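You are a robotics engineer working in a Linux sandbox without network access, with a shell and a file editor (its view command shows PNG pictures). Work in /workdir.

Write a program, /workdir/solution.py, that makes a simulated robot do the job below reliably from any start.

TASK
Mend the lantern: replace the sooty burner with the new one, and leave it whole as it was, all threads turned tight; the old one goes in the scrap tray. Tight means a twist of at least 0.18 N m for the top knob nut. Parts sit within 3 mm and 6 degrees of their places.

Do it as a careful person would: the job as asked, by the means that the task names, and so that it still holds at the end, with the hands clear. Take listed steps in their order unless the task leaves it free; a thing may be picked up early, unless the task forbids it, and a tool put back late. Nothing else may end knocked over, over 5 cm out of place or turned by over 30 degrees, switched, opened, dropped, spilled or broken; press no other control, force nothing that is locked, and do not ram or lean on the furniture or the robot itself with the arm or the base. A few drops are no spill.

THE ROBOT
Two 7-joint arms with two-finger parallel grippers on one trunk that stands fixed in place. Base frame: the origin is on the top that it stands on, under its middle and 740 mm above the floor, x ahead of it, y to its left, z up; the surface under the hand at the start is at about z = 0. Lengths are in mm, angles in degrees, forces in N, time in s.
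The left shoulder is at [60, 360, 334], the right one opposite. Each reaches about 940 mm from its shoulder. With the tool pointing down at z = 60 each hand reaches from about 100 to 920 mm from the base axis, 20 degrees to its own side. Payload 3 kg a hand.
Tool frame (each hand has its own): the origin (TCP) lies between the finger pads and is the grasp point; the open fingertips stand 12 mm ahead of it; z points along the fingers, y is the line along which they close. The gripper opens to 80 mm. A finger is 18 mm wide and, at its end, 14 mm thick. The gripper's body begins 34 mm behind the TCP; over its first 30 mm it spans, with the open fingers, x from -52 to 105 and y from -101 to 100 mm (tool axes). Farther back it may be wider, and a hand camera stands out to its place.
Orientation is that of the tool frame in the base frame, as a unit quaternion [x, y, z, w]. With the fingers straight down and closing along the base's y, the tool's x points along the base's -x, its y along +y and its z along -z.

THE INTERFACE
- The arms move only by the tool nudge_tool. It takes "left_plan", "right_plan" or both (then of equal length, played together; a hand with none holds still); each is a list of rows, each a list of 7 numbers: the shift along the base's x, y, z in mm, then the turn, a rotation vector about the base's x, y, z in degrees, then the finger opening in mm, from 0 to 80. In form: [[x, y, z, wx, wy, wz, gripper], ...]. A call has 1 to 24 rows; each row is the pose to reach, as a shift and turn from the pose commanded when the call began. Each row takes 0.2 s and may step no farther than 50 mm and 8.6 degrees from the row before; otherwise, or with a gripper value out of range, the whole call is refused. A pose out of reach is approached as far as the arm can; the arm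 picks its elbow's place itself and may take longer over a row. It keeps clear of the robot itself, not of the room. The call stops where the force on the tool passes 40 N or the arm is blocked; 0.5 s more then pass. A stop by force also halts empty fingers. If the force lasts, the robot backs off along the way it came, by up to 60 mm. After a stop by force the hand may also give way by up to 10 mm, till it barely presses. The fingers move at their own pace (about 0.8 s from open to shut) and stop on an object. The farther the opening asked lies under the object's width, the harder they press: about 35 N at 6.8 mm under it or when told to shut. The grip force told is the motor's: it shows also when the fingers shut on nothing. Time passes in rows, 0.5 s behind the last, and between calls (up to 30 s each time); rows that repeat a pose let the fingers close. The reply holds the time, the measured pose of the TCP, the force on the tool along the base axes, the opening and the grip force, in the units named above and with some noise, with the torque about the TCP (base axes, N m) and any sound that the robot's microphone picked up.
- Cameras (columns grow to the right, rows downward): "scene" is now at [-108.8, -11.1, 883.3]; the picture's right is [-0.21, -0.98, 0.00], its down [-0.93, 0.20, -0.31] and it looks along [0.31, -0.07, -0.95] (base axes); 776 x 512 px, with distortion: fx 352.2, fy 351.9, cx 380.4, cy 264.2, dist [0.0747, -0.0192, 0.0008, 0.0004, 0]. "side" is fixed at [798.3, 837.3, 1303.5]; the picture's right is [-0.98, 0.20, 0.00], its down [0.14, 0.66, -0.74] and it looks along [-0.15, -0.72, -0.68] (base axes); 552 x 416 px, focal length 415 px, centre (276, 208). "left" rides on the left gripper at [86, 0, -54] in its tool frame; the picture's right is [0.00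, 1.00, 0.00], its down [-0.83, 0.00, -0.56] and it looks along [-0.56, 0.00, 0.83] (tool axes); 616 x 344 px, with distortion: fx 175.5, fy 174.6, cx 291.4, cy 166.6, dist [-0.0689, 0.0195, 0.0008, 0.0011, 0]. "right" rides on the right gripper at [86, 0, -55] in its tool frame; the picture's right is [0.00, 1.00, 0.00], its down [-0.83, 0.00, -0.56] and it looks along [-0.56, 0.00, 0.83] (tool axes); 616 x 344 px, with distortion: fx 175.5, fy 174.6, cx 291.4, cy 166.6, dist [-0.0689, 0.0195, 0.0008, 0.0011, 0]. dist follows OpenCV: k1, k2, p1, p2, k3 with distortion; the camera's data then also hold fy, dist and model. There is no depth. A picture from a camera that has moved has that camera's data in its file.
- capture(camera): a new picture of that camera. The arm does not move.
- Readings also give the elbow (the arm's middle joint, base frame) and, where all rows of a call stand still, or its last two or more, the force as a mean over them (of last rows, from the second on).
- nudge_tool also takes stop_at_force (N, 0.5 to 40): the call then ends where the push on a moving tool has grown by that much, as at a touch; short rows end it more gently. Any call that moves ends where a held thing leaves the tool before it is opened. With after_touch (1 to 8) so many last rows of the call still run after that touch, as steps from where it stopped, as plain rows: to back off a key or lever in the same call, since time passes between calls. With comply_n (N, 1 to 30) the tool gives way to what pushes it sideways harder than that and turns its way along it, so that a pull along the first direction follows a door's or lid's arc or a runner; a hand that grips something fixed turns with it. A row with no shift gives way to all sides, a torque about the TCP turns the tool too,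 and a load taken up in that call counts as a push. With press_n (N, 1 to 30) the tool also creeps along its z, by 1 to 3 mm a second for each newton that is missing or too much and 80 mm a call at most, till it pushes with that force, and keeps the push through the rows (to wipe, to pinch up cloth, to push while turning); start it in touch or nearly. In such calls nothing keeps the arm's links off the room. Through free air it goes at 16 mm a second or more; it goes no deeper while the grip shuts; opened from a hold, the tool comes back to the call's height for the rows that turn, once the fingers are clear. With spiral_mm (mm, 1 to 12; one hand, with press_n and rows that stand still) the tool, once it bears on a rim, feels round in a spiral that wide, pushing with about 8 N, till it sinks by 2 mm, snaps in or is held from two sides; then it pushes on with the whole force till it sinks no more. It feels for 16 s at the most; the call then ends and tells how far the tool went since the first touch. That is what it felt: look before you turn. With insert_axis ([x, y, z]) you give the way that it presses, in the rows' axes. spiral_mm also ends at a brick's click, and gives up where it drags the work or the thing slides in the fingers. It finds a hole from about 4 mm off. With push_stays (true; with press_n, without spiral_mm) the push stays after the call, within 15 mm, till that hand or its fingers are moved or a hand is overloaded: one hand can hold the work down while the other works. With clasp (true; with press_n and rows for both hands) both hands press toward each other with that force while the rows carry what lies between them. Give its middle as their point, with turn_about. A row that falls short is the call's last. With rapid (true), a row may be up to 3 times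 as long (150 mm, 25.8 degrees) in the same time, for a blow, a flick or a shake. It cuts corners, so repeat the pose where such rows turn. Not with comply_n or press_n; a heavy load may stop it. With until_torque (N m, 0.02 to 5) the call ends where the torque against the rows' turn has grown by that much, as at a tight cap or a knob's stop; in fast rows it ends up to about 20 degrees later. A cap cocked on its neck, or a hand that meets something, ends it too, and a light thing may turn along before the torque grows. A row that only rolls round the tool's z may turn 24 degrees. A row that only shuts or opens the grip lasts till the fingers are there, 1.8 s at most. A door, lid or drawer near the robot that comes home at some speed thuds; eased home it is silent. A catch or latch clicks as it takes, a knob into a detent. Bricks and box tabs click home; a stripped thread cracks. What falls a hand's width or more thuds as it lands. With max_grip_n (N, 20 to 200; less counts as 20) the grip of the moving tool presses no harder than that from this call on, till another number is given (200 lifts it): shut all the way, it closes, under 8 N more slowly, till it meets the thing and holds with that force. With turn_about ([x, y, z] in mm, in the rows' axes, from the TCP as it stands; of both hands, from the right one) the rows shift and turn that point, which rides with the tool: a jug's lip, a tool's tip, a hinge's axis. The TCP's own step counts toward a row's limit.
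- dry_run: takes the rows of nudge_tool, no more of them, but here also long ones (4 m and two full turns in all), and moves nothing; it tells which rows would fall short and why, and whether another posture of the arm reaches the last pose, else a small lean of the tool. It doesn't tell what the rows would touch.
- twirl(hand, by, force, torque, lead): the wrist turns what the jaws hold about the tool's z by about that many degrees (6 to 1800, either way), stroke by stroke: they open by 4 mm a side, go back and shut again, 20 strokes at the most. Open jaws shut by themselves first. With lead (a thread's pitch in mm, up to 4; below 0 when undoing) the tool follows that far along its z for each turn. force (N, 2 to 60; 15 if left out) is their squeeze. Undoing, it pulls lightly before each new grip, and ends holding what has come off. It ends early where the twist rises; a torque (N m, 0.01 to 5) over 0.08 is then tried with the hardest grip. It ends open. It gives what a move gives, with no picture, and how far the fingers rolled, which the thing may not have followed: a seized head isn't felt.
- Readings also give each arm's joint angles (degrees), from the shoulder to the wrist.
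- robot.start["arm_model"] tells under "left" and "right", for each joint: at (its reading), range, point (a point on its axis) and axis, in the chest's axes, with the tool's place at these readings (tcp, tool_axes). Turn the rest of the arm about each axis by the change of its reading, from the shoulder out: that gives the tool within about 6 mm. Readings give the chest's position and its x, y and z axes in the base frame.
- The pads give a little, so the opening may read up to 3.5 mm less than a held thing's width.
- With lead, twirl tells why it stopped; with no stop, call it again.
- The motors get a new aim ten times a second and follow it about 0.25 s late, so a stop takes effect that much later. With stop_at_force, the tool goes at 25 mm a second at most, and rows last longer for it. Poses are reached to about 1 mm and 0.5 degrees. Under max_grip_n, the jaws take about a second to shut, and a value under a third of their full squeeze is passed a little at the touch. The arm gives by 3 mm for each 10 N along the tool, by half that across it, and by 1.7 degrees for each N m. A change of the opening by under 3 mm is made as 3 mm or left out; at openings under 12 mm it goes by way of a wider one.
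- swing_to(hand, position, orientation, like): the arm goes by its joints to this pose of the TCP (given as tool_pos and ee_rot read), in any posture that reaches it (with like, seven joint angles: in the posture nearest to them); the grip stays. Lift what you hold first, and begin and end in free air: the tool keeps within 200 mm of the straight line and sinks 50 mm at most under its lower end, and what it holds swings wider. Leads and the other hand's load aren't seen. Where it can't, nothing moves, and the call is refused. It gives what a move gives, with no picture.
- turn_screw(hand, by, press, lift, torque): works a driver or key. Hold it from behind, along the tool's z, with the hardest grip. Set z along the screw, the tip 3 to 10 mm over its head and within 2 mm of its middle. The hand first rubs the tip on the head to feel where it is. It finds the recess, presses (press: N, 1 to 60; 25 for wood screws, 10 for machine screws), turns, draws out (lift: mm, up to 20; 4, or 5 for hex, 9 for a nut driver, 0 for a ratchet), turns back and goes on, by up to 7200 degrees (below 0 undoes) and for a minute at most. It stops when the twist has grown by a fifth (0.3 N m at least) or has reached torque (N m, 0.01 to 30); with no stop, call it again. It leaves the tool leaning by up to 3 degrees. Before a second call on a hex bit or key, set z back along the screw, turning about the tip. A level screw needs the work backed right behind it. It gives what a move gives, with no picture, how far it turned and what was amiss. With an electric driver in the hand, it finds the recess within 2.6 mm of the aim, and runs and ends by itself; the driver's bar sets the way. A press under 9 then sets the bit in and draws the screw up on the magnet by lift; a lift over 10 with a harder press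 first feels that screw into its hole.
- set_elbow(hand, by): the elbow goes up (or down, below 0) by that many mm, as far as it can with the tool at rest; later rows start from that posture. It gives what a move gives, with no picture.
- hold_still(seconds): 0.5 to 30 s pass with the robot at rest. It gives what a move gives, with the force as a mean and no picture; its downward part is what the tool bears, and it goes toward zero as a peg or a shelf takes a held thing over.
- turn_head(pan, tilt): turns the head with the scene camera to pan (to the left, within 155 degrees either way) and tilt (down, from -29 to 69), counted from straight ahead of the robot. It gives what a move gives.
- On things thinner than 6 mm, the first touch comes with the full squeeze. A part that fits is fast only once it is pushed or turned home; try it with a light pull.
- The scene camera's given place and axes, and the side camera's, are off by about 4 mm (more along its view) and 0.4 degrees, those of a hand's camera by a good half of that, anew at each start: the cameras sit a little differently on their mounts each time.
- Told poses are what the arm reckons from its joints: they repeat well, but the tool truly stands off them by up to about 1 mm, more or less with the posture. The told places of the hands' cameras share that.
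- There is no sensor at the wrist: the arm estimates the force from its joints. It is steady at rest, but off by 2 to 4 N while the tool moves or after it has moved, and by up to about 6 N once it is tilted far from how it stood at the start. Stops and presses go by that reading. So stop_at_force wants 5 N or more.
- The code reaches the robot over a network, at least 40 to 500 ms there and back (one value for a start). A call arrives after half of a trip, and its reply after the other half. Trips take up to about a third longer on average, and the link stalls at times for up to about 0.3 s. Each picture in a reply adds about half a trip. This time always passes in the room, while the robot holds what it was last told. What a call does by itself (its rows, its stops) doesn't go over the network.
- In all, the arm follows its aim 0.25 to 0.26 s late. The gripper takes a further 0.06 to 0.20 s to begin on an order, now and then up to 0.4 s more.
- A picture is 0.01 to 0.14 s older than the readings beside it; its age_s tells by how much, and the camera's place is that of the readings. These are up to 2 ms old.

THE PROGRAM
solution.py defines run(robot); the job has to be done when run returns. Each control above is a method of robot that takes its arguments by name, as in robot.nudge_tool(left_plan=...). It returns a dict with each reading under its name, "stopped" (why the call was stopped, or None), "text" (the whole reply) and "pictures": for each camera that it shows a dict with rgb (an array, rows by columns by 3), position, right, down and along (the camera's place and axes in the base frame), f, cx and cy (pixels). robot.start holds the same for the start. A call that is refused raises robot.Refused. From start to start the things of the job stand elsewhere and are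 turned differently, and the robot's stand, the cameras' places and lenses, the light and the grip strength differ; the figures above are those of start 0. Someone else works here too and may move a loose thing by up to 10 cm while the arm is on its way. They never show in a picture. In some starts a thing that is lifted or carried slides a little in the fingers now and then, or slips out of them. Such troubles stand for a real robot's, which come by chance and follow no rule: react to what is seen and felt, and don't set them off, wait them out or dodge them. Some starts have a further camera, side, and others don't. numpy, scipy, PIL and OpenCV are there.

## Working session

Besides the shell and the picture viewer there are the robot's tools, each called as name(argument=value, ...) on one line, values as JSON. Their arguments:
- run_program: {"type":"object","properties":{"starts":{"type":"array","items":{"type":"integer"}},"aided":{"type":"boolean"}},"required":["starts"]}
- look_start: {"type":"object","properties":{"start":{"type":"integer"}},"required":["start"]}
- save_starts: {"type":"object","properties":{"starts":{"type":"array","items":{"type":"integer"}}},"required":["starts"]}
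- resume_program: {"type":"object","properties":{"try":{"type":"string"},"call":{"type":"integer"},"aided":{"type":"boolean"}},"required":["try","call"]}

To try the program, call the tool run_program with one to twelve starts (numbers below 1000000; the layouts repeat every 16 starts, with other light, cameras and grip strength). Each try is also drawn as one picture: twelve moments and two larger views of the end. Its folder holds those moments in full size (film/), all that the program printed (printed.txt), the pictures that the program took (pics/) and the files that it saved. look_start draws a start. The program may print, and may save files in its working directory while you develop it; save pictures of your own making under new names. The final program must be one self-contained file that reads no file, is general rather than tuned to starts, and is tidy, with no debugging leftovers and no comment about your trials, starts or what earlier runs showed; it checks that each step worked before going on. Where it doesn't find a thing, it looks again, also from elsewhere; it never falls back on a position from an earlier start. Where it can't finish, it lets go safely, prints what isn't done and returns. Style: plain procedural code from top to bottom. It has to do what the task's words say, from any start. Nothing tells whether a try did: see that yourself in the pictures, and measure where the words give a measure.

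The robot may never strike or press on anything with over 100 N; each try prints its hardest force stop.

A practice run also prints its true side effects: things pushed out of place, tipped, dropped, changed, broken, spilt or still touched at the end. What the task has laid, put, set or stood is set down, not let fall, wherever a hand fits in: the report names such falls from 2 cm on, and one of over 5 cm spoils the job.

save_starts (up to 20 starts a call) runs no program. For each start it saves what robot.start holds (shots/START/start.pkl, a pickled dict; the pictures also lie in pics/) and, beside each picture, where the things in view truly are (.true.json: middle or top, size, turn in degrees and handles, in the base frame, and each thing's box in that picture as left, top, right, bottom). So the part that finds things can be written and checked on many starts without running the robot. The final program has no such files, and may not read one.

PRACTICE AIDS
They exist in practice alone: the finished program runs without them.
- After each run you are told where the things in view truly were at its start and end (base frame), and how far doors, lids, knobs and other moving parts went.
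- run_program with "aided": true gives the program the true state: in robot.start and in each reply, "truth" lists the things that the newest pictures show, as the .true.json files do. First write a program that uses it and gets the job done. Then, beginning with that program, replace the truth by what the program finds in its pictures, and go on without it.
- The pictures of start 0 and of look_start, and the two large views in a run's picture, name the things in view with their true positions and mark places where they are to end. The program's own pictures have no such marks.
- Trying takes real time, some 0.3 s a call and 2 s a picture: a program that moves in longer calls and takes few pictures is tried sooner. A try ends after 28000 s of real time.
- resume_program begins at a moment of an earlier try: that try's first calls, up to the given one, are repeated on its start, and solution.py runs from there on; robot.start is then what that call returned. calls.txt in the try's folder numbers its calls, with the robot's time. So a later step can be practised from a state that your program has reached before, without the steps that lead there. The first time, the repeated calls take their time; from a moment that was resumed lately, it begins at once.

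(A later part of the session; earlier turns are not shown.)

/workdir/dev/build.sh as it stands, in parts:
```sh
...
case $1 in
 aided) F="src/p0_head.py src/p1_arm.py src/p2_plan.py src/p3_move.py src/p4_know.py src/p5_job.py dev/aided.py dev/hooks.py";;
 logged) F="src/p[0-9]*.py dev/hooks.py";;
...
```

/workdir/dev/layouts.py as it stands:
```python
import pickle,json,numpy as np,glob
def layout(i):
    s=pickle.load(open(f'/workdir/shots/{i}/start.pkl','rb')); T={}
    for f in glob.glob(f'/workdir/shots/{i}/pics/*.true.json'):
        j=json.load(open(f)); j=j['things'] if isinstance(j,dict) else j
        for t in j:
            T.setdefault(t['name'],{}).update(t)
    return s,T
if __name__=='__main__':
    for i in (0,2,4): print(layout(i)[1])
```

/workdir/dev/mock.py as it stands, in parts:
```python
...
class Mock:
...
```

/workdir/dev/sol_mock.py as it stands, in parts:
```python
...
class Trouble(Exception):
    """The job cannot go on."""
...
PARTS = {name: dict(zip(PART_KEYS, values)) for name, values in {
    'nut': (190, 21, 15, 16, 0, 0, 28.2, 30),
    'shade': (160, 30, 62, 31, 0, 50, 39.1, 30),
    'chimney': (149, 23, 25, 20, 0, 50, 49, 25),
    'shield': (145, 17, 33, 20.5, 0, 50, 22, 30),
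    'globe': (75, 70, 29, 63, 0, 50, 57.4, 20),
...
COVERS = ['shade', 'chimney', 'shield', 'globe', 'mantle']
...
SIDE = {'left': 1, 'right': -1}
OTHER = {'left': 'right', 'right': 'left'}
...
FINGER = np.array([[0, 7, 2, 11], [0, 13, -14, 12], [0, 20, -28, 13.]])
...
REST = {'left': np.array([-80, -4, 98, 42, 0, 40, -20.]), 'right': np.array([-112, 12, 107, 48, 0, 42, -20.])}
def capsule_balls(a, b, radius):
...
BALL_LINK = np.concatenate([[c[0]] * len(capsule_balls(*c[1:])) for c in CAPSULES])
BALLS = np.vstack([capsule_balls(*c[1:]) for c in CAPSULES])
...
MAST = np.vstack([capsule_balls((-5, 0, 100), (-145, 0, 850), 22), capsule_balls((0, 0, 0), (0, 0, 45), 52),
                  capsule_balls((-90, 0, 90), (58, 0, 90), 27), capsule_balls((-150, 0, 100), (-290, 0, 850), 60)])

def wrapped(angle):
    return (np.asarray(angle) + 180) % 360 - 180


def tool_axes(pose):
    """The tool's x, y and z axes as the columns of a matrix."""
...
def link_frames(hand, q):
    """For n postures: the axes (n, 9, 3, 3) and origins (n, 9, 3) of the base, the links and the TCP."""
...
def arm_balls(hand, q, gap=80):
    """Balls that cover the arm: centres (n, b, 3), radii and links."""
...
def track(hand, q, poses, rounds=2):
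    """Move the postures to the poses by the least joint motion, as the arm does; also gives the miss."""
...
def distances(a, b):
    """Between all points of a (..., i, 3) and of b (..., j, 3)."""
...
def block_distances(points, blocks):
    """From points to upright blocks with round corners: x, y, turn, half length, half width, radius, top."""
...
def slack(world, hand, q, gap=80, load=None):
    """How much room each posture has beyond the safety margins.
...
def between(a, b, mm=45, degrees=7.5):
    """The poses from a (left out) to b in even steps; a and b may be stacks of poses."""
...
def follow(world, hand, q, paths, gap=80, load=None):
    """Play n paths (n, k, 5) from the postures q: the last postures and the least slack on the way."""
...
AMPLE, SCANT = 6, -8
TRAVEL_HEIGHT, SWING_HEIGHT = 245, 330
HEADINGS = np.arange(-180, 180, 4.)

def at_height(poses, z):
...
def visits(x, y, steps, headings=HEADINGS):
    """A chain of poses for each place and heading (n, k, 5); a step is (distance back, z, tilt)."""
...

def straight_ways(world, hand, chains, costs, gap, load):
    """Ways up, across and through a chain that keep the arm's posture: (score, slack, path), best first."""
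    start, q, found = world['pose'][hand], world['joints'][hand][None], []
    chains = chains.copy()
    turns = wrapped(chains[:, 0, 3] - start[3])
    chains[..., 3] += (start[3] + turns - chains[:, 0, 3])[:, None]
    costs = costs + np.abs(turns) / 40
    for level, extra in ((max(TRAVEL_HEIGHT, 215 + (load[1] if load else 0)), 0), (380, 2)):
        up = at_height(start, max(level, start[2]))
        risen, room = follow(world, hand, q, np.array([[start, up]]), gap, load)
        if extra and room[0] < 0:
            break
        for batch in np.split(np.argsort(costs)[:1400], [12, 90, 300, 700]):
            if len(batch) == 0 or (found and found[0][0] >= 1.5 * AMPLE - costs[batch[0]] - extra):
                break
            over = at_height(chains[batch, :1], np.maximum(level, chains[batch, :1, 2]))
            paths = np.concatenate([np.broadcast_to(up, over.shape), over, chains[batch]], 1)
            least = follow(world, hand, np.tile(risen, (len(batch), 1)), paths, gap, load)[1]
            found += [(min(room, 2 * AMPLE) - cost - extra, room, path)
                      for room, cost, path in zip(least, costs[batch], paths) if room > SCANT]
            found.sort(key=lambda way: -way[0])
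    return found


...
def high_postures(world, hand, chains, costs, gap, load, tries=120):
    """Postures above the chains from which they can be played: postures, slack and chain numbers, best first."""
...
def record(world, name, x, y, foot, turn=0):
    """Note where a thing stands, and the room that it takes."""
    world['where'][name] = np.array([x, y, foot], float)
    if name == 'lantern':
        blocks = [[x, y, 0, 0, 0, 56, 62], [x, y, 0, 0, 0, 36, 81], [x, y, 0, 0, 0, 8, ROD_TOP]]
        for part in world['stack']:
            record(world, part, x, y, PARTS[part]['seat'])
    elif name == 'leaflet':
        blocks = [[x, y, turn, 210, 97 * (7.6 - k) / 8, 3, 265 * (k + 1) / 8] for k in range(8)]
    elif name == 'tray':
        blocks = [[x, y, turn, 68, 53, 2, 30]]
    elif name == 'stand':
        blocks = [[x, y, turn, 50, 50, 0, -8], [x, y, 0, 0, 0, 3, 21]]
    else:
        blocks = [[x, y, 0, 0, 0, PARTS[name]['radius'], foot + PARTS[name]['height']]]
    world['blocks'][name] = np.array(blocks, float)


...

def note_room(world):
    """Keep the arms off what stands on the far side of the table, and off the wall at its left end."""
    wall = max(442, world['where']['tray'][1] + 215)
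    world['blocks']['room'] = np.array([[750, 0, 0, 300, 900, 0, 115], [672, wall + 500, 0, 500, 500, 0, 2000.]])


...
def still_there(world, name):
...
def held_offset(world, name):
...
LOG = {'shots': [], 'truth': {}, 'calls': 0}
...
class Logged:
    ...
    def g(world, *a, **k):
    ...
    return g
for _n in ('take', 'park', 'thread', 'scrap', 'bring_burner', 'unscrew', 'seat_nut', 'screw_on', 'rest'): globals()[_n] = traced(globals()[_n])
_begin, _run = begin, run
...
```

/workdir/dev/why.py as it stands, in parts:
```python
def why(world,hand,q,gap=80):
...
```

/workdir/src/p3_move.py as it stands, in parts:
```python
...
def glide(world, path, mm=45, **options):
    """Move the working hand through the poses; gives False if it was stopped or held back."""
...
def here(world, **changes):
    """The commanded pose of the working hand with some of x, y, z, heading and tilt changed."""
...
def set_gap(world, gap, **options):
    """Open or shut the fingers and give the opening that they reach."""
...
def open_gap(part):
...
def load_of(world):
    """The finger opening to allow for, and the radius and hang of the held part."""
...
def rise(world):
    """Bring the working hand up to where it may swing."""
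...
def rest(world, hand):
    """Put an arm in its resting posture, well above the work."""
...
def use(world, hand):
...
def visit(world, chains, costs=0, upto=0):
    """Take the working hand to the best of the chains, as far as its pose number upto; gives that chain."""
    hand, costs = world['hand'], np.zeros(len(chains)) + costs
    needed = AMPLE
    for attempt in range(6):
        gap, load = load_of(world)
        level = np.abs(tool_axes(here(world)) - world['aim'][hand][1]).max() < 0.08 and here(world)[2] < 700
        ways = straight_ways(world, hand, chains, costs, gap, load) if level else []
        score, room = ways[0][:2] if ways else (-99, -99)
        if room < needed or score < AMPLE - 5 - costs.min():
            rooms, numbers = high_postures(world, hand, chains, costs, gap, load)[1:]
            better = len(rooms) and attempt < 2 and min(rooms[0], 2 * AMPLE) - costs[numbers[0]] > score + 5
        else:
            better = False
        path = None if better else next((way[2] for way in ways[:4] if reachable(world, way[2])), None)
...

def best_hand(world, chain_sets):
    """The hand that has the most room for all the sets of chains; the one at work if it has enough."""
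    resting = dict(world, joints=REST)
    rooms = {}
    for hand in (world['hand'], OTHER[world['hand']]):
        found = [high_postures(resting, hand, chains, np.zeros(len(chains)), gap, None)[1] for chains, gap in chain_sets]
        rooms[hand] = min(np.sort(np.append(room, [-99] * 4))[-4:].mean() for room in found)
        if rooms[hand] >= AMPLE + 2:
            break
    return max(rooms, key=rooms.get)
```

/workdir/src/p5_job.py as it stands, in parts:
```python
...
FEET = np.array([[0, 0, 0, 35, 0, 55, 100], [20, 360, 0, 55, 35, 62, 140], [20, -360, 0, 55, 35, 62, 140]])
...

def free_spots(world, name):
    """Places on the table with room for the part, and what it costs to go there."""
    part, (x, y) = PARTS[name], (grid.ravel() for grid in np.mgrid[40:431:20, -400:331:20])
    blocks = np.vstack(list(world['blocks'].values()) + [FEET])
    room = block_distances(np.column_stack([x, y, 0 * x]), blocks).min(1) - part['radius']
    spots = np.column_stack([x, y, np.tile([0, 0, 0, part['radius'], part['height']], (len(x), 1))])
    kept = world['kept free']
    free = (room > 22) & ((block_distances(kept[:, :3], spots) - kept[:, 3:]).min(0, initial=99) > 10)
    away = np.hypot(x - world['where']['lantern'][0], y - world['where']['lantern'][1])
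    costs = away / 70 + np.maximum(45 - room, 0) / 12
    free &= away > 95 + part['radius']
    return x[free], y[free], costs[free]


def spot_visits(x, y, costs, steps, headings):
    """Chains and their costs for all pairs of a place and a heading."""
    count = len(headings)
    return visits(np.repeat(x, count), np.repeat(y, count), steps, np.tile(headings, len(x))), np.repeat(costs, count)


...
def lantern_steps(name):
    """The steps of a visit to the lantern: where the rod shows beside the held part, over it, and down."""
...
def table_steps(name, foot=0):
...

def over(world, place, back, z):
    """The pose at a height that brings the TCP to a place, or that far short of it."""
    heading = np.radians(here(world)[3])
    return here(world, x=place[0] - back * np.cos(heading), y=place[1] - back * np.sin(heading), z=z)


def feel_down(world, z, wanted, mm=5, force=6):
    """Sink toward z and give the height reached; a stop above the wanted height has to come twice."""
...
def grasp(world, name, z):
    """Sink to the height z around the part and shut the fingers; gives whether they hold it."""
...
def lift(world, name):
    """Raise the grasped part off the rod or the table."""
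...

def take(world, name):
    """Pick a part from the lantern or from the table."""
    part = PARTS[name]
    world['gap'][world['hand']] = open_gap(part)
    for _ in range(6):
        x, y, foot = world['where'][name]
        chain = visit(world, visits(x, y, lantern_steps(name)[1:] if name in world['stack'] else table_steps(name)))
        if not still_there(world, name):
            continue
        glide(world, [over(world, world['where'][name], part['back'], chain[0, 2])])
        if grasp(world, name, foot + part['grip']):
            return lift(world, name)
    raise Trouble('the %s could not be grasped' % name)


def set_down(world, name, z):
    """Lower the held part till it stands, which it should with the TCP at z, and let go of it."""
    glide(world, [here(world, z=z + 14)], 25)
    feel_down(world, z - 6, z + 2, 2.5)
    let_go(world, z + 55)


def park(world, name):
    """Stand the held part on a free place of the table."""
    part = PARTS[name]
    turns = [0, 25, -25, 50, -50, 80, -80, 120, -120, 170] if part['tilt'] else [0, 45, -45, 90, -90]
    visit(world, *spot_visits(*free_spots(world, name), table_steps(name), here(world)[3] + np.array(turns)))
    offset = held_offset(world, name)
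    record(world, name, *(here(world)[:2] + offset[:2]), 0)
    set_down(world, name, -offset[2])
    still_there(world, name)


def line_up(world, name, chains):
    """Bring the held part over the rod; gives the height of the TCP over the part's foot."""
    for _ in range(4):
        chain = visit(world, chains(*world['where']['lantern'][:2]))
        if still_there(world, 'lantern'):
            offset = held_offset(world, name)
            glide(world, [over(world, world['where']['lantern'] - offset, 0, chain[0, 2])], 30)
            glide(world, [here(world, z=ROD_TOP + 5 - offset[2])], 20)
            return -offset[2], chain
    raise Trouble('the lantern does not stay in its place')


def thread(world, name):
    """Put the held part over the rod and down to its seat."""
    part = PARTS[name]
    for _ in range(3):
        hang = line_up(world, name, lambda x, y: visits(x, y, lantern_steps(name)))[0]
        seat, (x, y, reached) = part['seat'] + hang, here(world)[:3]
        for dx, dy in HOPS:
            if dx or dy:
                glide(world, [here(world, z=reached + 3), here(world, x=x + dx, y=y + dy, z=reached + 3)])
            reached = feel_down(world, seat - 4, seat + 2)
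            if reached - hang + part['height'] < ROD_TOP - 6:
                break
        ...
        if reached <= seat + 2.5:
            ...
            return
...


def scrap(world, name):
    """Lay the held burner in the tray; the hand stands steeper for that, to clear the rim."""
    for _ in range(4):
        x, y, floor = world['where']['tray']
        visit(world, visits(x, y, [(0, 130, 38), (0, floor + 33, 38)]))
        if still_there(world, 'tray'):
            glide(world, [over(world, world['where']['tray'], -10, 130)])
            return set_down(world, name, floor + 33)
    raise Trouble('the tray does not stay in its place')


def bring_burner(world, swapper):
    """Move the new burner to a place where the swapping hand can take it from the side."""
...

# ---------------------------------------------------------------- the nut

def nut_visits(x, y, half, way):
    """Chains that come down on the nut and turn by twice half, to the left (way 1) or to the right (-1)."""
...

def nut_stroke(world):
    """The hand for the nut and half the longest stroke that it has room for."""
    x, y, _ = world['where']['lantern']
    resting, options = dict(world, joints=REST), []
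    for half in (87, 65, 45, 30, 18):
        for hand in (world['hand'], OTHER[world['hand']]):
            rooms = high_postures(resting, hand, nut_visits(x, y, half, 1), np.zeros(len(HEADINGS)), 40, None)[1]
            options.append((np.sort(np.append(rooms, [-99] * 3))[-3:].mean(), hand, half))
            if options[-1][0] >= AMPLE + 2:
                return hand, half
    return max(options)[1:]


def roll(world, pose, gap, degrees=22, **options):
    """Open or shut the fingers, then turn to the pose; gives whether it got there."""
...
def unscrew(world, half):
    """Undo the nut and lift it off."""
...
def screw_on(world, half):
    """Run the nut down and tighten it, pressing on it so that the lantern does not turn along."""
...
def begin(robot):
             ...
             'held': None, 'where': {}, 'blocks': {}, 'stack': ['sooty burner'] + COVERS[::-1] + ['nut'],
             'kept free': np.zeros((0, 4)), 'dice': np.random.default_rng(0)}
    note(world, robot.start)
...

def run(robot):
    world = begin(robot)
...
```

View /workdir/pics/m3.png

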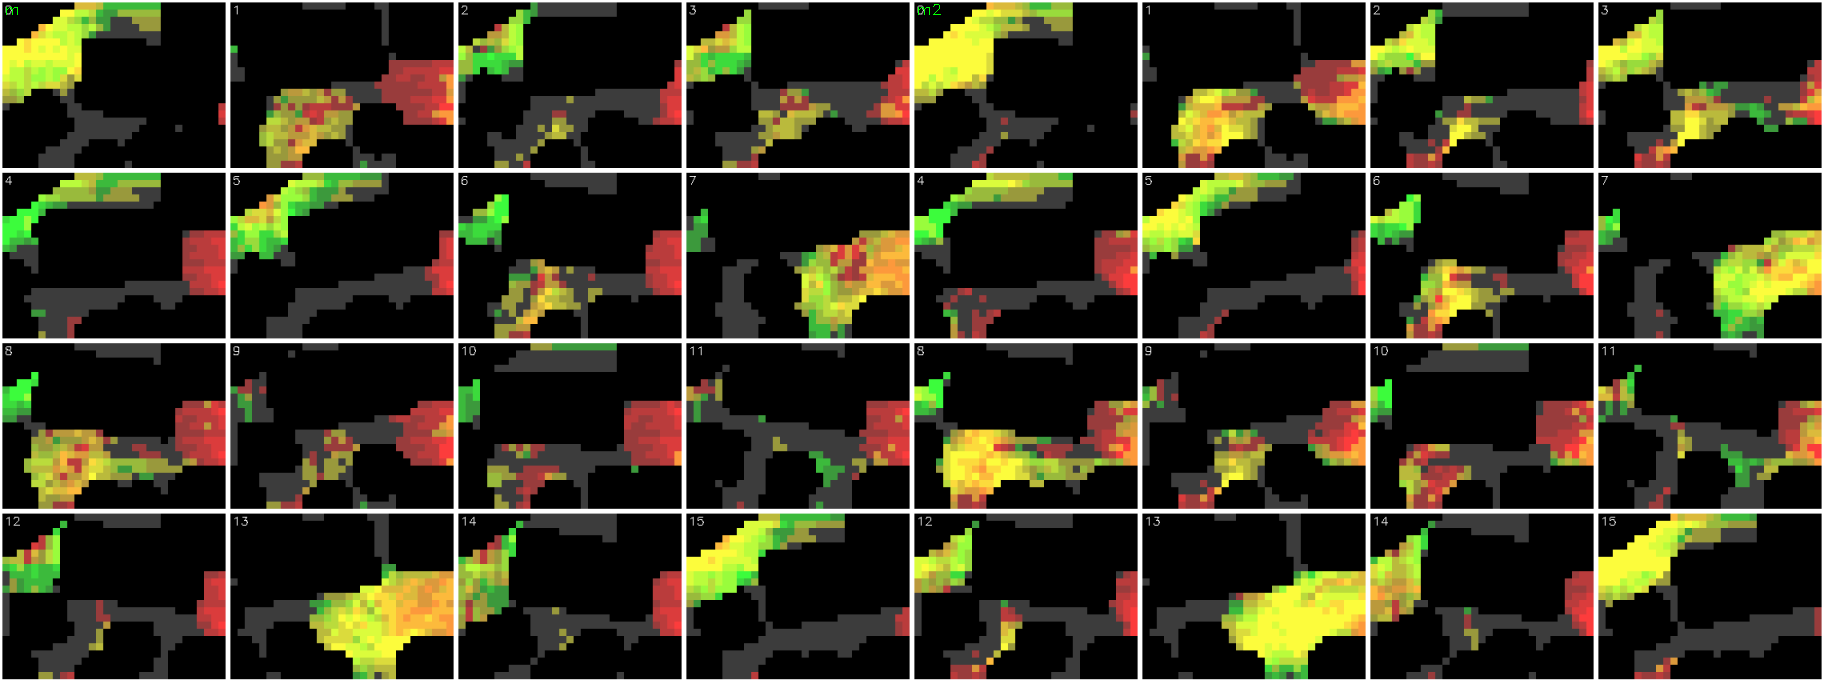

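```bash
cd /workdir
python3 - <<'E'
import re
def sub(f,a,b,n=1):
    s=open(f).read(); assert s.count(a)>=1,(f,a); open(f,'w').write(s.replace(a,b,n))
sub('src/p0_head.py',"31, 0, 50, 39.1","30.5, 0, 30, 39.1")
sub('src/p0_head.py',"20, 0, 50, 49","20, 0, 30, 49")
sub('src/p0_head.py',"20.5, 0, 50, 22","20.5, 0, 30, 22")
sub('src/p2_plan.py',"HEADINGS = np.arange(-180, 180, 4.)","HEADINGS = np.arange(-180, 180, 5.)")
sub('src/p2_plan.py','''def straight_ways(''','''def promising(world, hand, chains, costs, gap):
    """The chains, with their costs, that leave room for the hand and the wrist at their lowest pose."""
    poses = chains[:, chains[0, :, 2].argmin()] if len(chains) else np.zeros((0, 5))
    axes, finger = tool_axes(poses), FINGER + [0, gap / 2, 0, 0]
    balls = np.vstack([BALLS[BALL_LINK == 8], finger, finger * [1, -1, 1, 1], [[0, 0, -132, 55], [0, 0, -200, 55]]])
    centres = poses[:, None, :3] + balls[:, :3] @ axes.transpose(0, 2, 1)
    blocks = np.vstack(list(world['blocks'].values()))
    handled = np.hypot(poses[:, :1] - blocks[:, 0], poses[:, 1:2] - blocks[:, 1]) < 12
    apart = np.where(handled[:, None], 99, block_distances(centres, blocks)).min(2)
    body = np.vstack([MAST + [0, 0, 0, 13], COLUMNS])
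    room = (np.minimum(apart, (distances(centres, body[:, :3]) - body[:, 3]).min(2)) - balls[:, 3] - 5).min(1)
    reach = np.linalg.norm(centres[:, -1] - [60, 360 * SIDE[hand], 334], axis=1)
    keep = (room > SCANT) & (reach > 170) & (reach < 790)
    return chains[keep], (costs + np.maximum(2 * AMPLE - room, 0) / 2 + np.maximum(300 - reach, 0) / 40)[keep]


def straight_ways(''')
sub('src/p1_arm.py','''

def wrapped(''','''COLUMNS = np.vstack([capsule_balls((60, y, 50), (60, y, 334), 75) for y in (360, -360)])


def wrapped(''')
sub('src/p2_plan.py','''        risen, room = follow(world, hand, q, np.array([[start, up]]), gap, load)
        if extra and room[0] < 0:
            break
''','''        risen = q
        for pose in between(start, up):
            risen = track(hand, risen, pose[None], 3)[0]
        if extra and slack(world, hand, risen, gap, load)[0] < 0:
            break
''')
sub('src/p3_move.py','''    hand, costs = world['hand'], np.zeros(len(chains)) + costs
    needed = AMPLE
    for attempt in range(6):
        gap, load = load_of(world)
''','''    hand, (gap, load), needed = world['hand'], load_of(world), AMPLE
    chains, costs = promising(world, hand, chains, costs, gap)
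    for attempt in range(6 if len(chains) else 0):
''')
s=open('src/p3_move.py').read()
s=s[:s.index('def best_hand')]+'''def room_for(world, hand, chains, costs, gap):
    """How much room a hand has for the best few of the chains, with the other arm at rest."""
    chains, costs = promising(world, hand, chains, costs, gap)
    rooms = high_postures(dict(world, joints=REST), hand, chains, costs, gap, None)[1] if len(chains) else []
    return np.sort(np.append(rooms, [SCANT - 20] * 3))[-3:].mean()


def best_hand(world, gap, *errands):
    """The hand with the most room for all the errands (chains and costs), and that room.

    The hand at work is kept if it has enough.
    """
    rooms = {}
    for hand in (world['hand'], OTHER[world['hand']]):
        rooms[hand] = min(room_for(world, hand, *errand, gap) for errand in errands) - 3 * len(rooms)
        if rooms[hand] >= AMPLE:
            break
    hand = max(rooms, key=rooms.get)
    return hand, rooms[hand]
'''
open('src/p3_move.py','w').write(s)
sub('src/p4_know.py',"[[750, 0, 0, 300, 900, 0, 115], [672","[[750, -750, 0, 300, 500, 0, 115], [1000, 0, 0, 300, 900, 0, 200],\n                                        [672")
sub('src/p4_know.py',"    else:\n        blocks = [[x, y, 0, 0, 0, PARTS","    else:\n        world['kept free'].pop(name, None) if name != 'burner' else None\n        blocks = [[x, y, 0, 0, 0, PARTS") if 0 else None
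s=open('src/p5_job.py').read()
a=s.index('def free_spots'); b=s.index('def spot_visits')
s=s[:a]+'''def free_spots(world, name):
    """Places on the table with room for the part, and what it costs to go there."""
    part, (x, y) = PARTS[name], world['table'].T
    blocks = np.vstack([value for key, value in world['blocks'].items() if key != name] + [FEET])
    room = block_distances(np.column_stack([x, y, 0 * x]), blocks).min(1) - part['radius']
    away = np.hypot(x - world['where']['lantern'][0], y - world['where']['lantern'][1])
    free = (room > 22) & (away > 95 + part['radius'])
    spots = np.column_stack([x, y, np.tile([0, 0, 0, part['radius'], part['height']], (len(x), 1))])
    for other, balls in world['kept free'].items():
        if other != name:
            free &= (block_distances(balls[:, :3], spots) - balls[:, 3:]).min(0) > 0
    return x[free], y[free], (away / 120 + np.maximum(45 - room, 0) / 12)[free]


'''+s[b:]
a=s.index('def over(')
s=s[:a]+'''def lantern_errand(world, name, first=0):
    return visits(*world['where']['lantern'][:2], lantern_steps(name)[first:]), 0


def table_errand(world, name):
    x, y, foot = world['where'][name]
    return visits(x, y, table_steps(name, foot)), 0


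def parking_errand(world, name):
    return spot_visits(*free_spots(world, name), table_steps(name), HEADINGS[::3])


def tray_errand(world):
    """The hand stands steeper over the tray, to clear its rim."""
    x, y, floor = world['where']['tray']
    return visits(x, y, [(0, 130, 38), (0, floor + 33, 38)]), 0


def without_parts(world):
    """The world as it will be with the parts off the lantern."""
    return dict(world, blocks={key: value for key, value in world['blocks'].items() if key not in world['stack']})


def side_spots(world, name):
    """Places from which a hand can take the part to the lantern: x, y, costs and the balls of that arm there."""
    part, bare = PARTS[name], without_parts(world)
    hand = best_hand(bare, open_gap(part), lantern_errand(world, name), parking_errand(world, name))[0]
    chains, costs = promising(bare, hand, *parking_errand(world, name), open_gap(part))
    if len(chains):
        q, rooms, numbers = high_postures(dict(bare, joints=REST), hand, chains, costs, open_gap(part), None, 400)
    if len(chains) == 0 or len(q) == 0:
        raise Trouble('there is no room on the table for the %s' % name)
    ends = chains[numbers, -1]
    low = follow(dict(bare, joints=REST), hand, q, np.stack([at_height(ends, SWING_HEIGHT), ends], 1), open_gap(part))[0]
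    centres, radii, link = arm_balls(hand, low, open_gap(part))
    radii = np.broadcast_to(radii + np.where(link == 8, 5, 14) + AMPLE, centres.shape[:2])
    x, y, heading = ends[:, 0], ends[:, 1], np.radians(ends[:, 3])
    return (x + part['back'] * np.cos(heading), y + part['back'] * np.sin(heading),
            costs[numbers] + np.maximum(2 * AMPLE - rooms, 0), np.dstack([centres, radii]))


def reserve(world, name):
    """Keep a place free for a part that has to be taken from the side, with room for the arm."""
    x, y, costs, balls = side_spots(world, name)
    best = costs.argmin()
    world['kept free'][name] = np.vstack([balls[best], [x[best], y[best], 20, PARTS[name]['radius'] + 25]])


'''+s[a:]
a=s.index('def take(world'); b=s.index('def set_down')
s=s[:a]+'''def turning_costs(headings, wanted):
    return np.minimum(np.abs(wrapped(headings - wanted)) / 3, 9)


def take(world, name):
    """Pick a part from the lantern or from the table."""
    part = PARTS[name]
    world['gap'][world['hand']] = open_gap(part)
    for _ in range(6):
        chains = (lantern_errand(world, name, 1) if name in world['stack'] else table_errand(world, name))[0]
        costs = turning_costs(HEADINGS, world['left at'][name]) if name in world['left at'] else 0
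        chain = visit(world, chains, costs)
        if not still_there(world, name):
            continue
        x, y, foot = world['where'][name]
        glide(world, [over(world, (x, y), part['back'], chain[0, 2])])
        if grasp(world, name, foot + part['grip']):
            heading = here(world)[3]
            world['taken at'][name] = world['taken at'].get(name, 0) + heading - world['left at'].pop(name, 0)
            return lift(world, name)
    raise Trouble('the %s could not be grasped' % name)


'''+s[b:]
a=s.index('def park(world'); b=s.index('def line_up')
s=s[:a]+'''def park(world, name):
    """Stand the held part on a free place of the table."""
    visit(world, *parking_errand(world, name))
    offset = held_offset(world, name)
    record(world, name, *(here(world)[:2] + offset[:2]), 0)
    world['left at'][name] = here(world)[3]
    world['kept free'].pop(name, None)
    set_down(world, name, -offset[2])
    still_there(world, name)


'''+s[b:]
s=s.replace('''def line_up(world, name, chains):''','''def line_up(world, name, chains, costs=0):''').replace("chains(*world['where']['lantern'][:2]))","chains(*world['where']['lantern'][:2]), costs)")
s=s.replace('''        hang = line_up(world, name, lambda x, y: visits(x, y, lantern_steps(name)))[0]
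''','''        costs = turning_costs(HEADINGS, world['taken at'][name]) if name in COVERS else 0
        hang = line_up(world, name, lambda x, y: visits(x, y, lantern_steps(name)), costs)[0]
''')
s=s.replace('''    """Lay the held burner in the tray; the hand stands steeper for that, to clear the rim."""
    for _ in range(4):
        x, y, floor = world['where']['tray']
        visit(world, visits(x, y, [(0, 130, 38), (0, floor + 33, 38)]))
''','''    """Lay the held burner in the tray."""
    for _ in range(4):
        visit(world, *tray_errand(world))
''').replace("set_down(world, name, floor + 33)","set_down(world, name, world['where']['tray'][2] + 33)")
a=s.index('def bring_burner'); b=s.index('# ---------------------------------------------------------------- the nut')
s=s[:a]+'''def relay(world, name):
    """Move a part on the table to a place from which a hand can take it to the lantern."""
    part = PARTS[name]
    gap, widths = (58, (16, 40)) if name == 'burner' else (open_gap(part), (part['width'] - 5, part['width'] + 3))
    grips = [(tilt, (18 if tilt < 50 else 23) if name == 'burner' else part['grip']) for tilt in (12, 28, 44, 57)]
    for _ in range(6):
        x, y, foot = world['where'][name]
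        chains = np.vstack([visits(x, y, [(0, foot + grip + 60, tilt), (0, foot + grip, tilt)], HEADINGS[::2])
                            for tilt, grip in grips])
        use(world, best_hand(world, gap, (chains, chains[:, 0, 4] / 20))[0])
        world['gap'][world['hand']] = gap
        grip = visit(world, chains, chains[:, 0, 4] / 20)[1, 2] - foot
        if not still_there(world, name):
            continue
        x, y, foot = world['where'][name]
        glide(world, [here(world, x=x, y=y), here(world, x=x, y=y, z=foot + grip + 24)], 30)
        z = feel_down(world, foot + grip, foot + grip + 4)
        if z < foot + grip + 8 and widths[0] < set_gap(world, part['width'] - 8, max_grip_n=part['squeeze']) < widths[1]:
            break
        set_gap(world, gap)
        glide(world, [here(world, z=foot + grip + 60)], 25)
    else:
        raise Trouble('the %s could not be grasped' % name)
    lift(world, name)
    x, y, costs, balls = side_spots(world, name)
    tilt = here(world)[4]
    chain = visit(world, *spot_visits(x, y, costs, [(0, grip + 60, tilt), (0, grip, tilt)], HEADINGS[::4]))
    world['kept free'][name] = balls[(np.hypot(x - chain[0, 0], y - chain[0, 1]) + costs / 10).argmin()]
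    record(world, name, *chain[0, :2], 0)
    set_down(world, name, z - foot + (4 if name == 'burner' else 0))
    still_there(world, name)


def fetch(world, name):
    """Take a part from the table with a hand that can bring it to the lantern."""
    for attempt in range(2):
        hand, room = best_hand(world, open_gap(PARTS[name]), table_errand(world, name), lantern_errand(world, name))
        if room > SCANT or attempt:
            break
        relay(world, name)
    use(world, hand)
    take(world, name)
    world['kept free'].pop(name, None)


'''+s[b:]
a=s.index('def nut_stroke'); b=s.index('def roll(')
s=s[:a]+'''def nut_stroke(world):
    """The hand for the nut and half the longest stroke that it has room for."""
    options = []
    for half in (87, 65, 45, 30, 18):
        for hand in (world['hand'], OTHER[world['hand']]):
            options.append((room_for(world, hand, nut_visits(*world['where']['lantern'][:2], half, 1), 0, 40), hand, half))
            if options[-1][0] >= AMPLE + 2:
                return hand, half
    return max(options)[1:]


'''+s[b:]
a=s.index("    x, y, _ = world['where']['lantern']\n    bare"); b=s.index("def run(")
s=s[:a]+'''    relay(world, 'burner')
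    world['hand'], at_work = 'left', world['hand']
    for name in ('mantle', 'globe'):
        reserve(world, name)
    turner, half = nut_stroke(world)
    world['hand'] = at_work
    use(world, turner)
    unscrew(world, half)
    park(world, 'nut')
    for name in COVERS:
        use(world, best_hand(world, open_gap(PARTS[name]), lantern_errand(world, name), parking_errand(world, name))[0])
        take(world, name)
        park(world, name)
    use(world, best_hand(world, 44, lantern_errand(world, 'sooty burner'), tray_errand(world))[0])
    take(world, 'sooty burner')
    scrap(world, 'sooty burner')
    for name in ['burner'] + COVERS[::-1]:
        fetch(world, name)
        thread(world, name)
    use(world, turner)
    take(world, 'nut')
    screw_on(world, half)
    rise(world)


'''+s[b:]
s=s.replace("'kept free': np.zeros((0, 4)),","'kept free': {}, 'left at': {}, 'taken at': {},")
open('src/p5_job.py','w').write(s)
sub('dev/aided.py',"    note_room(world)\n","    note_room(world)\n    x, y = (g.ravel() for g in np.mgrid[40:591:20, -400:331:20]); world['table'] = np.column_stack([x, y])[x + .63 * y < 640]\n")
sub('dev/hooks.py',"'bring_burner'","'relay', 'reserve'")
E
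dev/build.sh aided dev/sol_mock.py; cd dev; export OMP_NUM_THREADS=1; time (python3 mock.py 0 0 1 2 3 4 5 6 7 & python3 mock.py 0 8 9 10 11 12 13 14 15; wait)
```

```text
1108 dev/sol_mock.py
0 t 305 calls 186 swings 18 rests 3 worst (7, 'nut8:7', 162) cpu 21 ["Not done: Trouble('the arm found no way up')"] > take globe
8 t 652 calls 377 swings 33 rests 3 worst (-18, 'room4:-18', 201) cpu 38 [] 
1 t 639 calls 363 swings 36 rests 7 worst (-4, 'q4:-4', 185) cpu 26 [] 
9 t 188 calls 99 swings 15 rests 3 worst (12, 'other8-2:12', 74) cpu 15 ["Not done: Trouble('the arm found no way up')"] > take chimney
10 t 859 calls 550 swings 25 rests 5 worst (-5, 'q4:-5', 279) cpu 36 [] 
2 t 740 calls 427 swings 44 rests 3 worst (1, 'room4:1', 223) cpu 47 [] 
11 t 579 calls 339 swings 17 rests 2 worst (0, 'q2:0', 332) cpu 26 [] 
3 t 175 calls 89 swings 13 rests 3 worst (3, 'q4:3', 15) cpu 22 ["Not done: Trouble('the arm found no clear way')"] > park shade
12 t 654 calls 366 swings 34 rests 5 worst (1, 'q1:1', 322) cpu 30 [] 
4 t 612 calls 344 swings 20 rests 3 worst (-4, 'q4:-4', 177) cpu 29 [] 
13 t 620 calls 352 swings 28 rests 6 worst (3, 'q4:3', 188) cpu 22 [] 
14 t 193 calls 100 swings 16 rests 3 worst (6, 'q4:6', 83) cpu 13 ["Not done: Trouble('the arm found no way up')"] > take chimney
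5 t 569 calls 313 swings 55 rests 7 worst (-1, 'shade5:-1', 81) cpu 36 ["Not done: Trouble('the arm found no way up')"] > thread chimney
6 t 304 calls 201 swings 16 rests 3 worst (7, 'q4:7', 20) cpu 15 ["Not done: Trouble('the arm found no way up')"] > take chimney
15 t 636 calls 358 swings 30 rests 3 worst (3, 'q4:3', 15) cpu 31 [] 
7 t 334 calls 184 swings 26 rests 5 worst (6, 'q4:6', 165) cpu 23 ["Not done: Trouble('the arm found no clear way')"] > scrap sooty burner
real	3m41.235s
user	5m58.430s
sys	0m33.487s
```

```bash
cd /workdir/dev; export OMP_NUM_THREADS=1; for i in 9 14 6 0; do tail -n 7 /tmp/mock$i.txt | cut -c1-150; done
```

```text
  #96 t186 nudge l n8 [400.  280.   30.5] h-135 t30 g39.1 F[0 0 0] Tz0.00 q[ 62  32 -51 145  63  58   1] {'stop_at_force': 6} 
  #97 t187 nudge l n1 [400.  280.   30.5] h-135 t30 g63.1 F[0 0 0] Tz0.00 q[ 62  32 -51 145  63  58   1]  
  #98 t188 nudge l n3 [400.  280.   85.5] h-135 t30 g63.1 F[0 0 0] Tz0.00 q[ 71  20 -63 149  51  57  10]  
  #99 t188 captu l n0 [400.  280.   85.5] h-135 t30 g63.1 F[0 0 0] Tz0.00 q[ 71  20 -63 149  51  57  10]  
> take chimney
Not done: Trouble('the arm found no way up')
cpu 13
  #97 t190 nudge l n8 [440.  220.   30.5] h-135 t30 g39.1 F[0 0 0] Tz0.00 q[ 65  36 -50 137  66  61   7] {'stop_at_force': 6} 
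  #98 t191 nudge l n1 [440.  220.   30.5] h-135 t30 g63.1 F[0 0 0] Tz0.00 q[ 65  36 -50 137  66  61   7]  
  #99 t192 nudge l n3 [440.  220.   85.5] h-135 t30 g63.1 F[0 0 0] Tz0.00 q[ 72  27 -58 140  57  62  14]  
  #100 t193 captu l n0 [440.  220.   85.5] h-135 t30 g63.1 F[0 0 0] Tz0.00 q[ 72  27 -58 140  57  62  14]  
> take chimney
Not done: Trouble('the arm found no way up')
cpu 13
  #198 t301 nudge l n8 [420.  260.   30.5] h-120 t30 g39.1 F[0 0 0] Tz0.00 q[ 63  32 -51 144  72  57  10] {'stop_at_force': 6} 
  #199 t302 nudge l n1 [420.  260.   30.5] h-120 t30 g63.1 F[0 0 0] Tz0.00 q[ 63  32 -51 144  72  57  10]  
  #200 t304 nudge l n3 [420.  260.   85.5] h-120 t30 g63.1 F[0 0 0] Tz0.00 q[ 71  20 -61 148  60  55  18]  
  #201 t304 captu l n0 [420.  260.   85.5] h-120 t30 g63.1 F[0 0 0] Tz0.00 q[ 71  20 -61 148  60  55  18]  
> take chimney
Not done: Trouble('the arm found no way up')
cpu 15
  #183 t302 nudge l n8 [340.  240.   20.5] h165 t30 g22.0 F[0 0 0] Tz0.00 q[ 77  30 -47 148  38  49 -22] {'stop_at_force': 6} 
  #184 t303 nudge l n1 [340.  240.   20.5] h165 t30 g46.0 F[0 0 0] Tz0.00 q[ 77  30 -47 148  38  49 -22]  
  #185 t305 nudge l n3 [340.  240.   75.5] h165 t30 g46.0 F[0 0 0] Tz0.00 q[ 87  19 -60 151  26  53 -13]  
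  #186 t305 captu l n0 [340.  240.   75.5] h165 t30 g46.0 F[0 0 0] Tz0.00 q[ 87  19 -60 151  26  53 -13]  
> take globe
Not done: Trouble('the arm found no way up')
cpu 18
```

```bash
cd /workdir/dev; export OMP_NUM_THREADS=1; cat > d3.py <<'E'
exec(open('mock.py').read().split("if __name__")[0])
m=Mock(int(sys.argv[1]),int(sys.argv[2]))
buf=io.StringIO()
with contextlib.redirect_stdout(buf): run(m)
w=LOG['world']; h=w['hand']; q=w['joints'][h][None]; p=w['pose'][h]; gap,load=load_of(w)
for pose in between(p,at_height(p,330),35):
    q2,miss=track(h,q,pose[None],3); print(pose,q2[0].round(),miss.round(2),why(w,h,q2[0],gap),slack(w,h,q2,gap,load).round()); q=q2
E
python3 d3.py 9 0 & python3 d3.py 0 0; wait
```

```text
[ 400.   280.   120.4 -135.    30. ] [ 80.   9. -74. 150.  39.  56.  19.] [0.4] room4:16 q4:19 self6-1:141 [16.]
[ 400.   280.   155.4 -135.    30. ] [ 72. -11. -70. 153.  15.  52.  38.] [17.7] room4:-69 q4:16 self6-1:134 [-69.]
[ 400.   280.   190.3 -135.    30. ] [ 65. -19. -63. 152.   7.  57.  46.] [0.5] room4:-69 q4:17 self6-1:143 [-69.]
[ 400.   280.   225.2 -135.    30. ] [ 61. -25. -58. 150.   3.  62.  52.] [0.1] room5:-71 q4:19 self8-1:143 [-71.]
[ 400.   280.   260.1 -135.    30. ] [ 58. -29. -54. 148.   1.  68.  55.] [0.] room5:-71 q4:21 self8-1:141 [-71.]
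[ 400.   280.   295.1 -135.    30. ] [ 56. -33. -51. 146.   1.  73.  58.] [0.] room5:-71 q4:23 self8-1:141 [-71.]
[ 400.  280.  330. -135.   30.] [ 55. -35. -48. 142.   1.  78.  61.] [0.] room5:-71 q4:27 self8-1:145 [-71.]
[340.  240.  107.3 165.   30. ] [ 95.   9. -72. 153.  14.  56.  -5.] [0.2] q4:16 room4:45 self8-1:124 [16.]
[340.  240.  139.1 165.   30. ] [ 96. -13. -77. 153. -10.  60.  15.] [20.4] room4:-61 q4:16 self8-1:107 [-61.]
[340.  240.  170.9 165.   30. ] [ 89. -20. -69. 152. -14.  67.  20.] [0.6] room4:-69 q4:17 self8-1:101 [-69.]
[340.  240.  202.7 165.   30. ] [ 84. -26. -64. 150. -16.  74.  23.] [0.1] room4:-69 q4:19 self8-1:97 [-69.]
[340.  240.  234.6 165.   30. ] [ 81. -30. -59. 148. -17.  80.  25.] [0.] room4:-69 q4:21 self8-1:98 [-69.]
[340.  240.  266.4 165.   30. ] [ 79. -33. -56. 146. -17.  85.  27.] [0.] room4:-69 q4:23 self8-1:102 [-69.]
[340.  240.  298.2 165.   30. ] [ 78. -36. -53. 143. -16.  90.  28.] [0.] room4:-69 q4:26 self8-1:111 [-69.]
[340. 240. 330. 165.  30.] [ 78. -37. -50. 140. -15.  95.  29.] [0.] room5:-71 q4:29 self8-1:123 [-71.]
```

```bash
cd /workdir/dev; export OMP_NUM_THREADS=1; cat > t11.py <<'E'
exec(open('t5.py').read().split('if __name__')[0]); import re,glob
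def sig(hand,q):
    axes, origins = link_frames(hand, q)
    spin = np.stack([axes[:, i + 1, :, 1] if i % 2 else -SIDE[hand] * axes[:, i + 1, :, 2] for i in range(7)], 1)
    J = np.concatenate([np.cross(spin, origins[:, 8:] - origins[:, 1:8]), 300 * spin], 2)
    return np.sqrt(np.linalg.eigvalsh(J.transpose(0,2,1)@J)[:,0])
print(sig('left',np.array([[62,32,-51,145,63,58,1],[71,20,-63,149,51,57,10],[80,9,-74,150,39,56,19],[85,2,-84,150,30,56,19],[72,-11,-70,153,15,52,38],[41,10,7,90,0,80,48],REST['left']],float)))
for i in range(16):
    Q=[[int(v) for v in m.split()] for m in re.findall(r'nudge l .* q\[(.*?)\]',open(f'/tmp/mock{i}.txt').read())]
    print(i,np.percentile(sig('left',np.array(Q,float)),[0,5,25,50,100]))
E
python3 t11.py; tail -n 4 /tmp/mock3.txt /tmp/mock7.txt | cut -c1-150; python3 d1.py 3 0 | tail -n 7 & python3 d1.py 7 0 | tail -n 7; wait
```

```text
[129.  84.  43.  12.  53. 108.   6.]
0 [ 47.  62.  99. 107. 129.]
1 [ 17.  46.  86.  97. 172.]
2 [ 32.  75. 105. 116. 154.]
3 [121. 130. 141. 150. 163.]
4 [ 47.  95. 119. 143. 167.]
5 [ 80. 123. 136. 144. 166.]
6 [ 36.  91. 126. 133. 146.]
7 [ 53.  53.  66. 114. 137.]
8 [ 15.  66. 110. 134. 169.]
9 [ 84.  87. 131. 139. 145.]
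10 [ 61. 101. 125. 137. 173.]
==> /tmp/mock3.txt <==
> park shade
  #89 t175 nudge l n2 [ 105. -157.  330.] h165 t30 g39.1 F[0 0 0] Tz0.00 q[  0  65  99 114 -34  83  98]  
Not done: Trouble('the arm found no clear way')
cpu 21

==> /tmp/mock7.txt <==
  #183 t331 swing l n0 [240. 319. 330.] h165 t38 g20.1 F[0 0 0] Tz0.00 q[-30 -51  38 154  12 107 -28]  
  #184 t334 swing l n0 [240. 319. 330.] h165 t38 g20.1 F[0 0 0] Tz0.00 q[-30 -51  38 154  12 107 -28]  
Not done: Trouble('the arm found no clear way')
cpu 22
left 3 [ 240.  319.   37. -180.   38.] [ 62.  15. -46. 166.  27.  46. -13.] q4:3 leaflet5:15 self8-0:47
left 3 [240. 319.  37. 170.  38.] [ 66.  15. -46. 166.  22.  45. -14.] q4:3 leaflet6:13 self8-0:46
left 3 [ 240.  319.   37. -175.   38.] [ 60.  15. -45. 166.  30.  46. -12.] q4:3 leaflet5:8 self8-0:48
[ 2.  1.  1.  0.  0.  0.  0. -0. -1. -1. -2. -2. -3. -3. -3. -3. -3. -4. -4. -4. -4. -4. -4. -4. -4. -4. -4. -5. -5. -5. -5. -5. -5. -6. -6. -6. -6. -6. -6. -6.] [[ 142.   55. -137.  153.   16.  110.  -31.]
 [ 144.   56. -137.  153.   15.  109.  -34.]
 [ -30.  -51.   38.  154.   12.  107.  -28.]]
[0, 0, 0, 0, 0, 0, 0, 0]
left 37 [ 480.   240.    30.5 -135.    30. ] [ 40.  31. -30. 132.  52.  54.  14.] q4:37 room6:56 table:85
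left 37 [ 460.   220.    30.5 -150.    30. ] [ 45.  30. -30. 132.  45.  55.   8.] q4:37 leaflet5:42 table:85
left 36 [ 480.   240.    30.5 -135.    30. ] [ 74.  58. -65. 129.  77.  82.   2.] q2:36 leaflet5:45 table:85
[21. 25. 23. 18. 20. 19. 21. 22. 25. 19. 22. 24. 21. 22. 29. 19. 26. 36. 34. 25. 37. 28. 18. 17. 17. 17. 17. 17. 17. 16. 15. 15. 14. 13. 13. 12. 12. 11. 11. 11.] [[  98.   41. -101.  118.   54.  103.   26.]
 [ 108.   48. -118.  134.   41.  108.   -1.]
 [ 122.   34. -126.  135.   34.   99.    9.]]
[]Traceback (most recent call last):
  File "/workdir/dev/t11.py", line 10, in <module>
    print(i,np.percentile(sig('left',np.array(Q,float)),[0,5,25,50,100]))
                          ~~~^^^^^^^^^^^^^^^^^^^^^^^^^^
  File "/workdir/dev/t11.py", line 3, in sig
    axes, origins = link_frames(hand, q)
                    ~~~~~~~~~~~^^^^^^^^^
  File "<string>", line 63, in link_frames
IndexError: too many indices for array: array is 1-dimensional, but 2 were indexed
```

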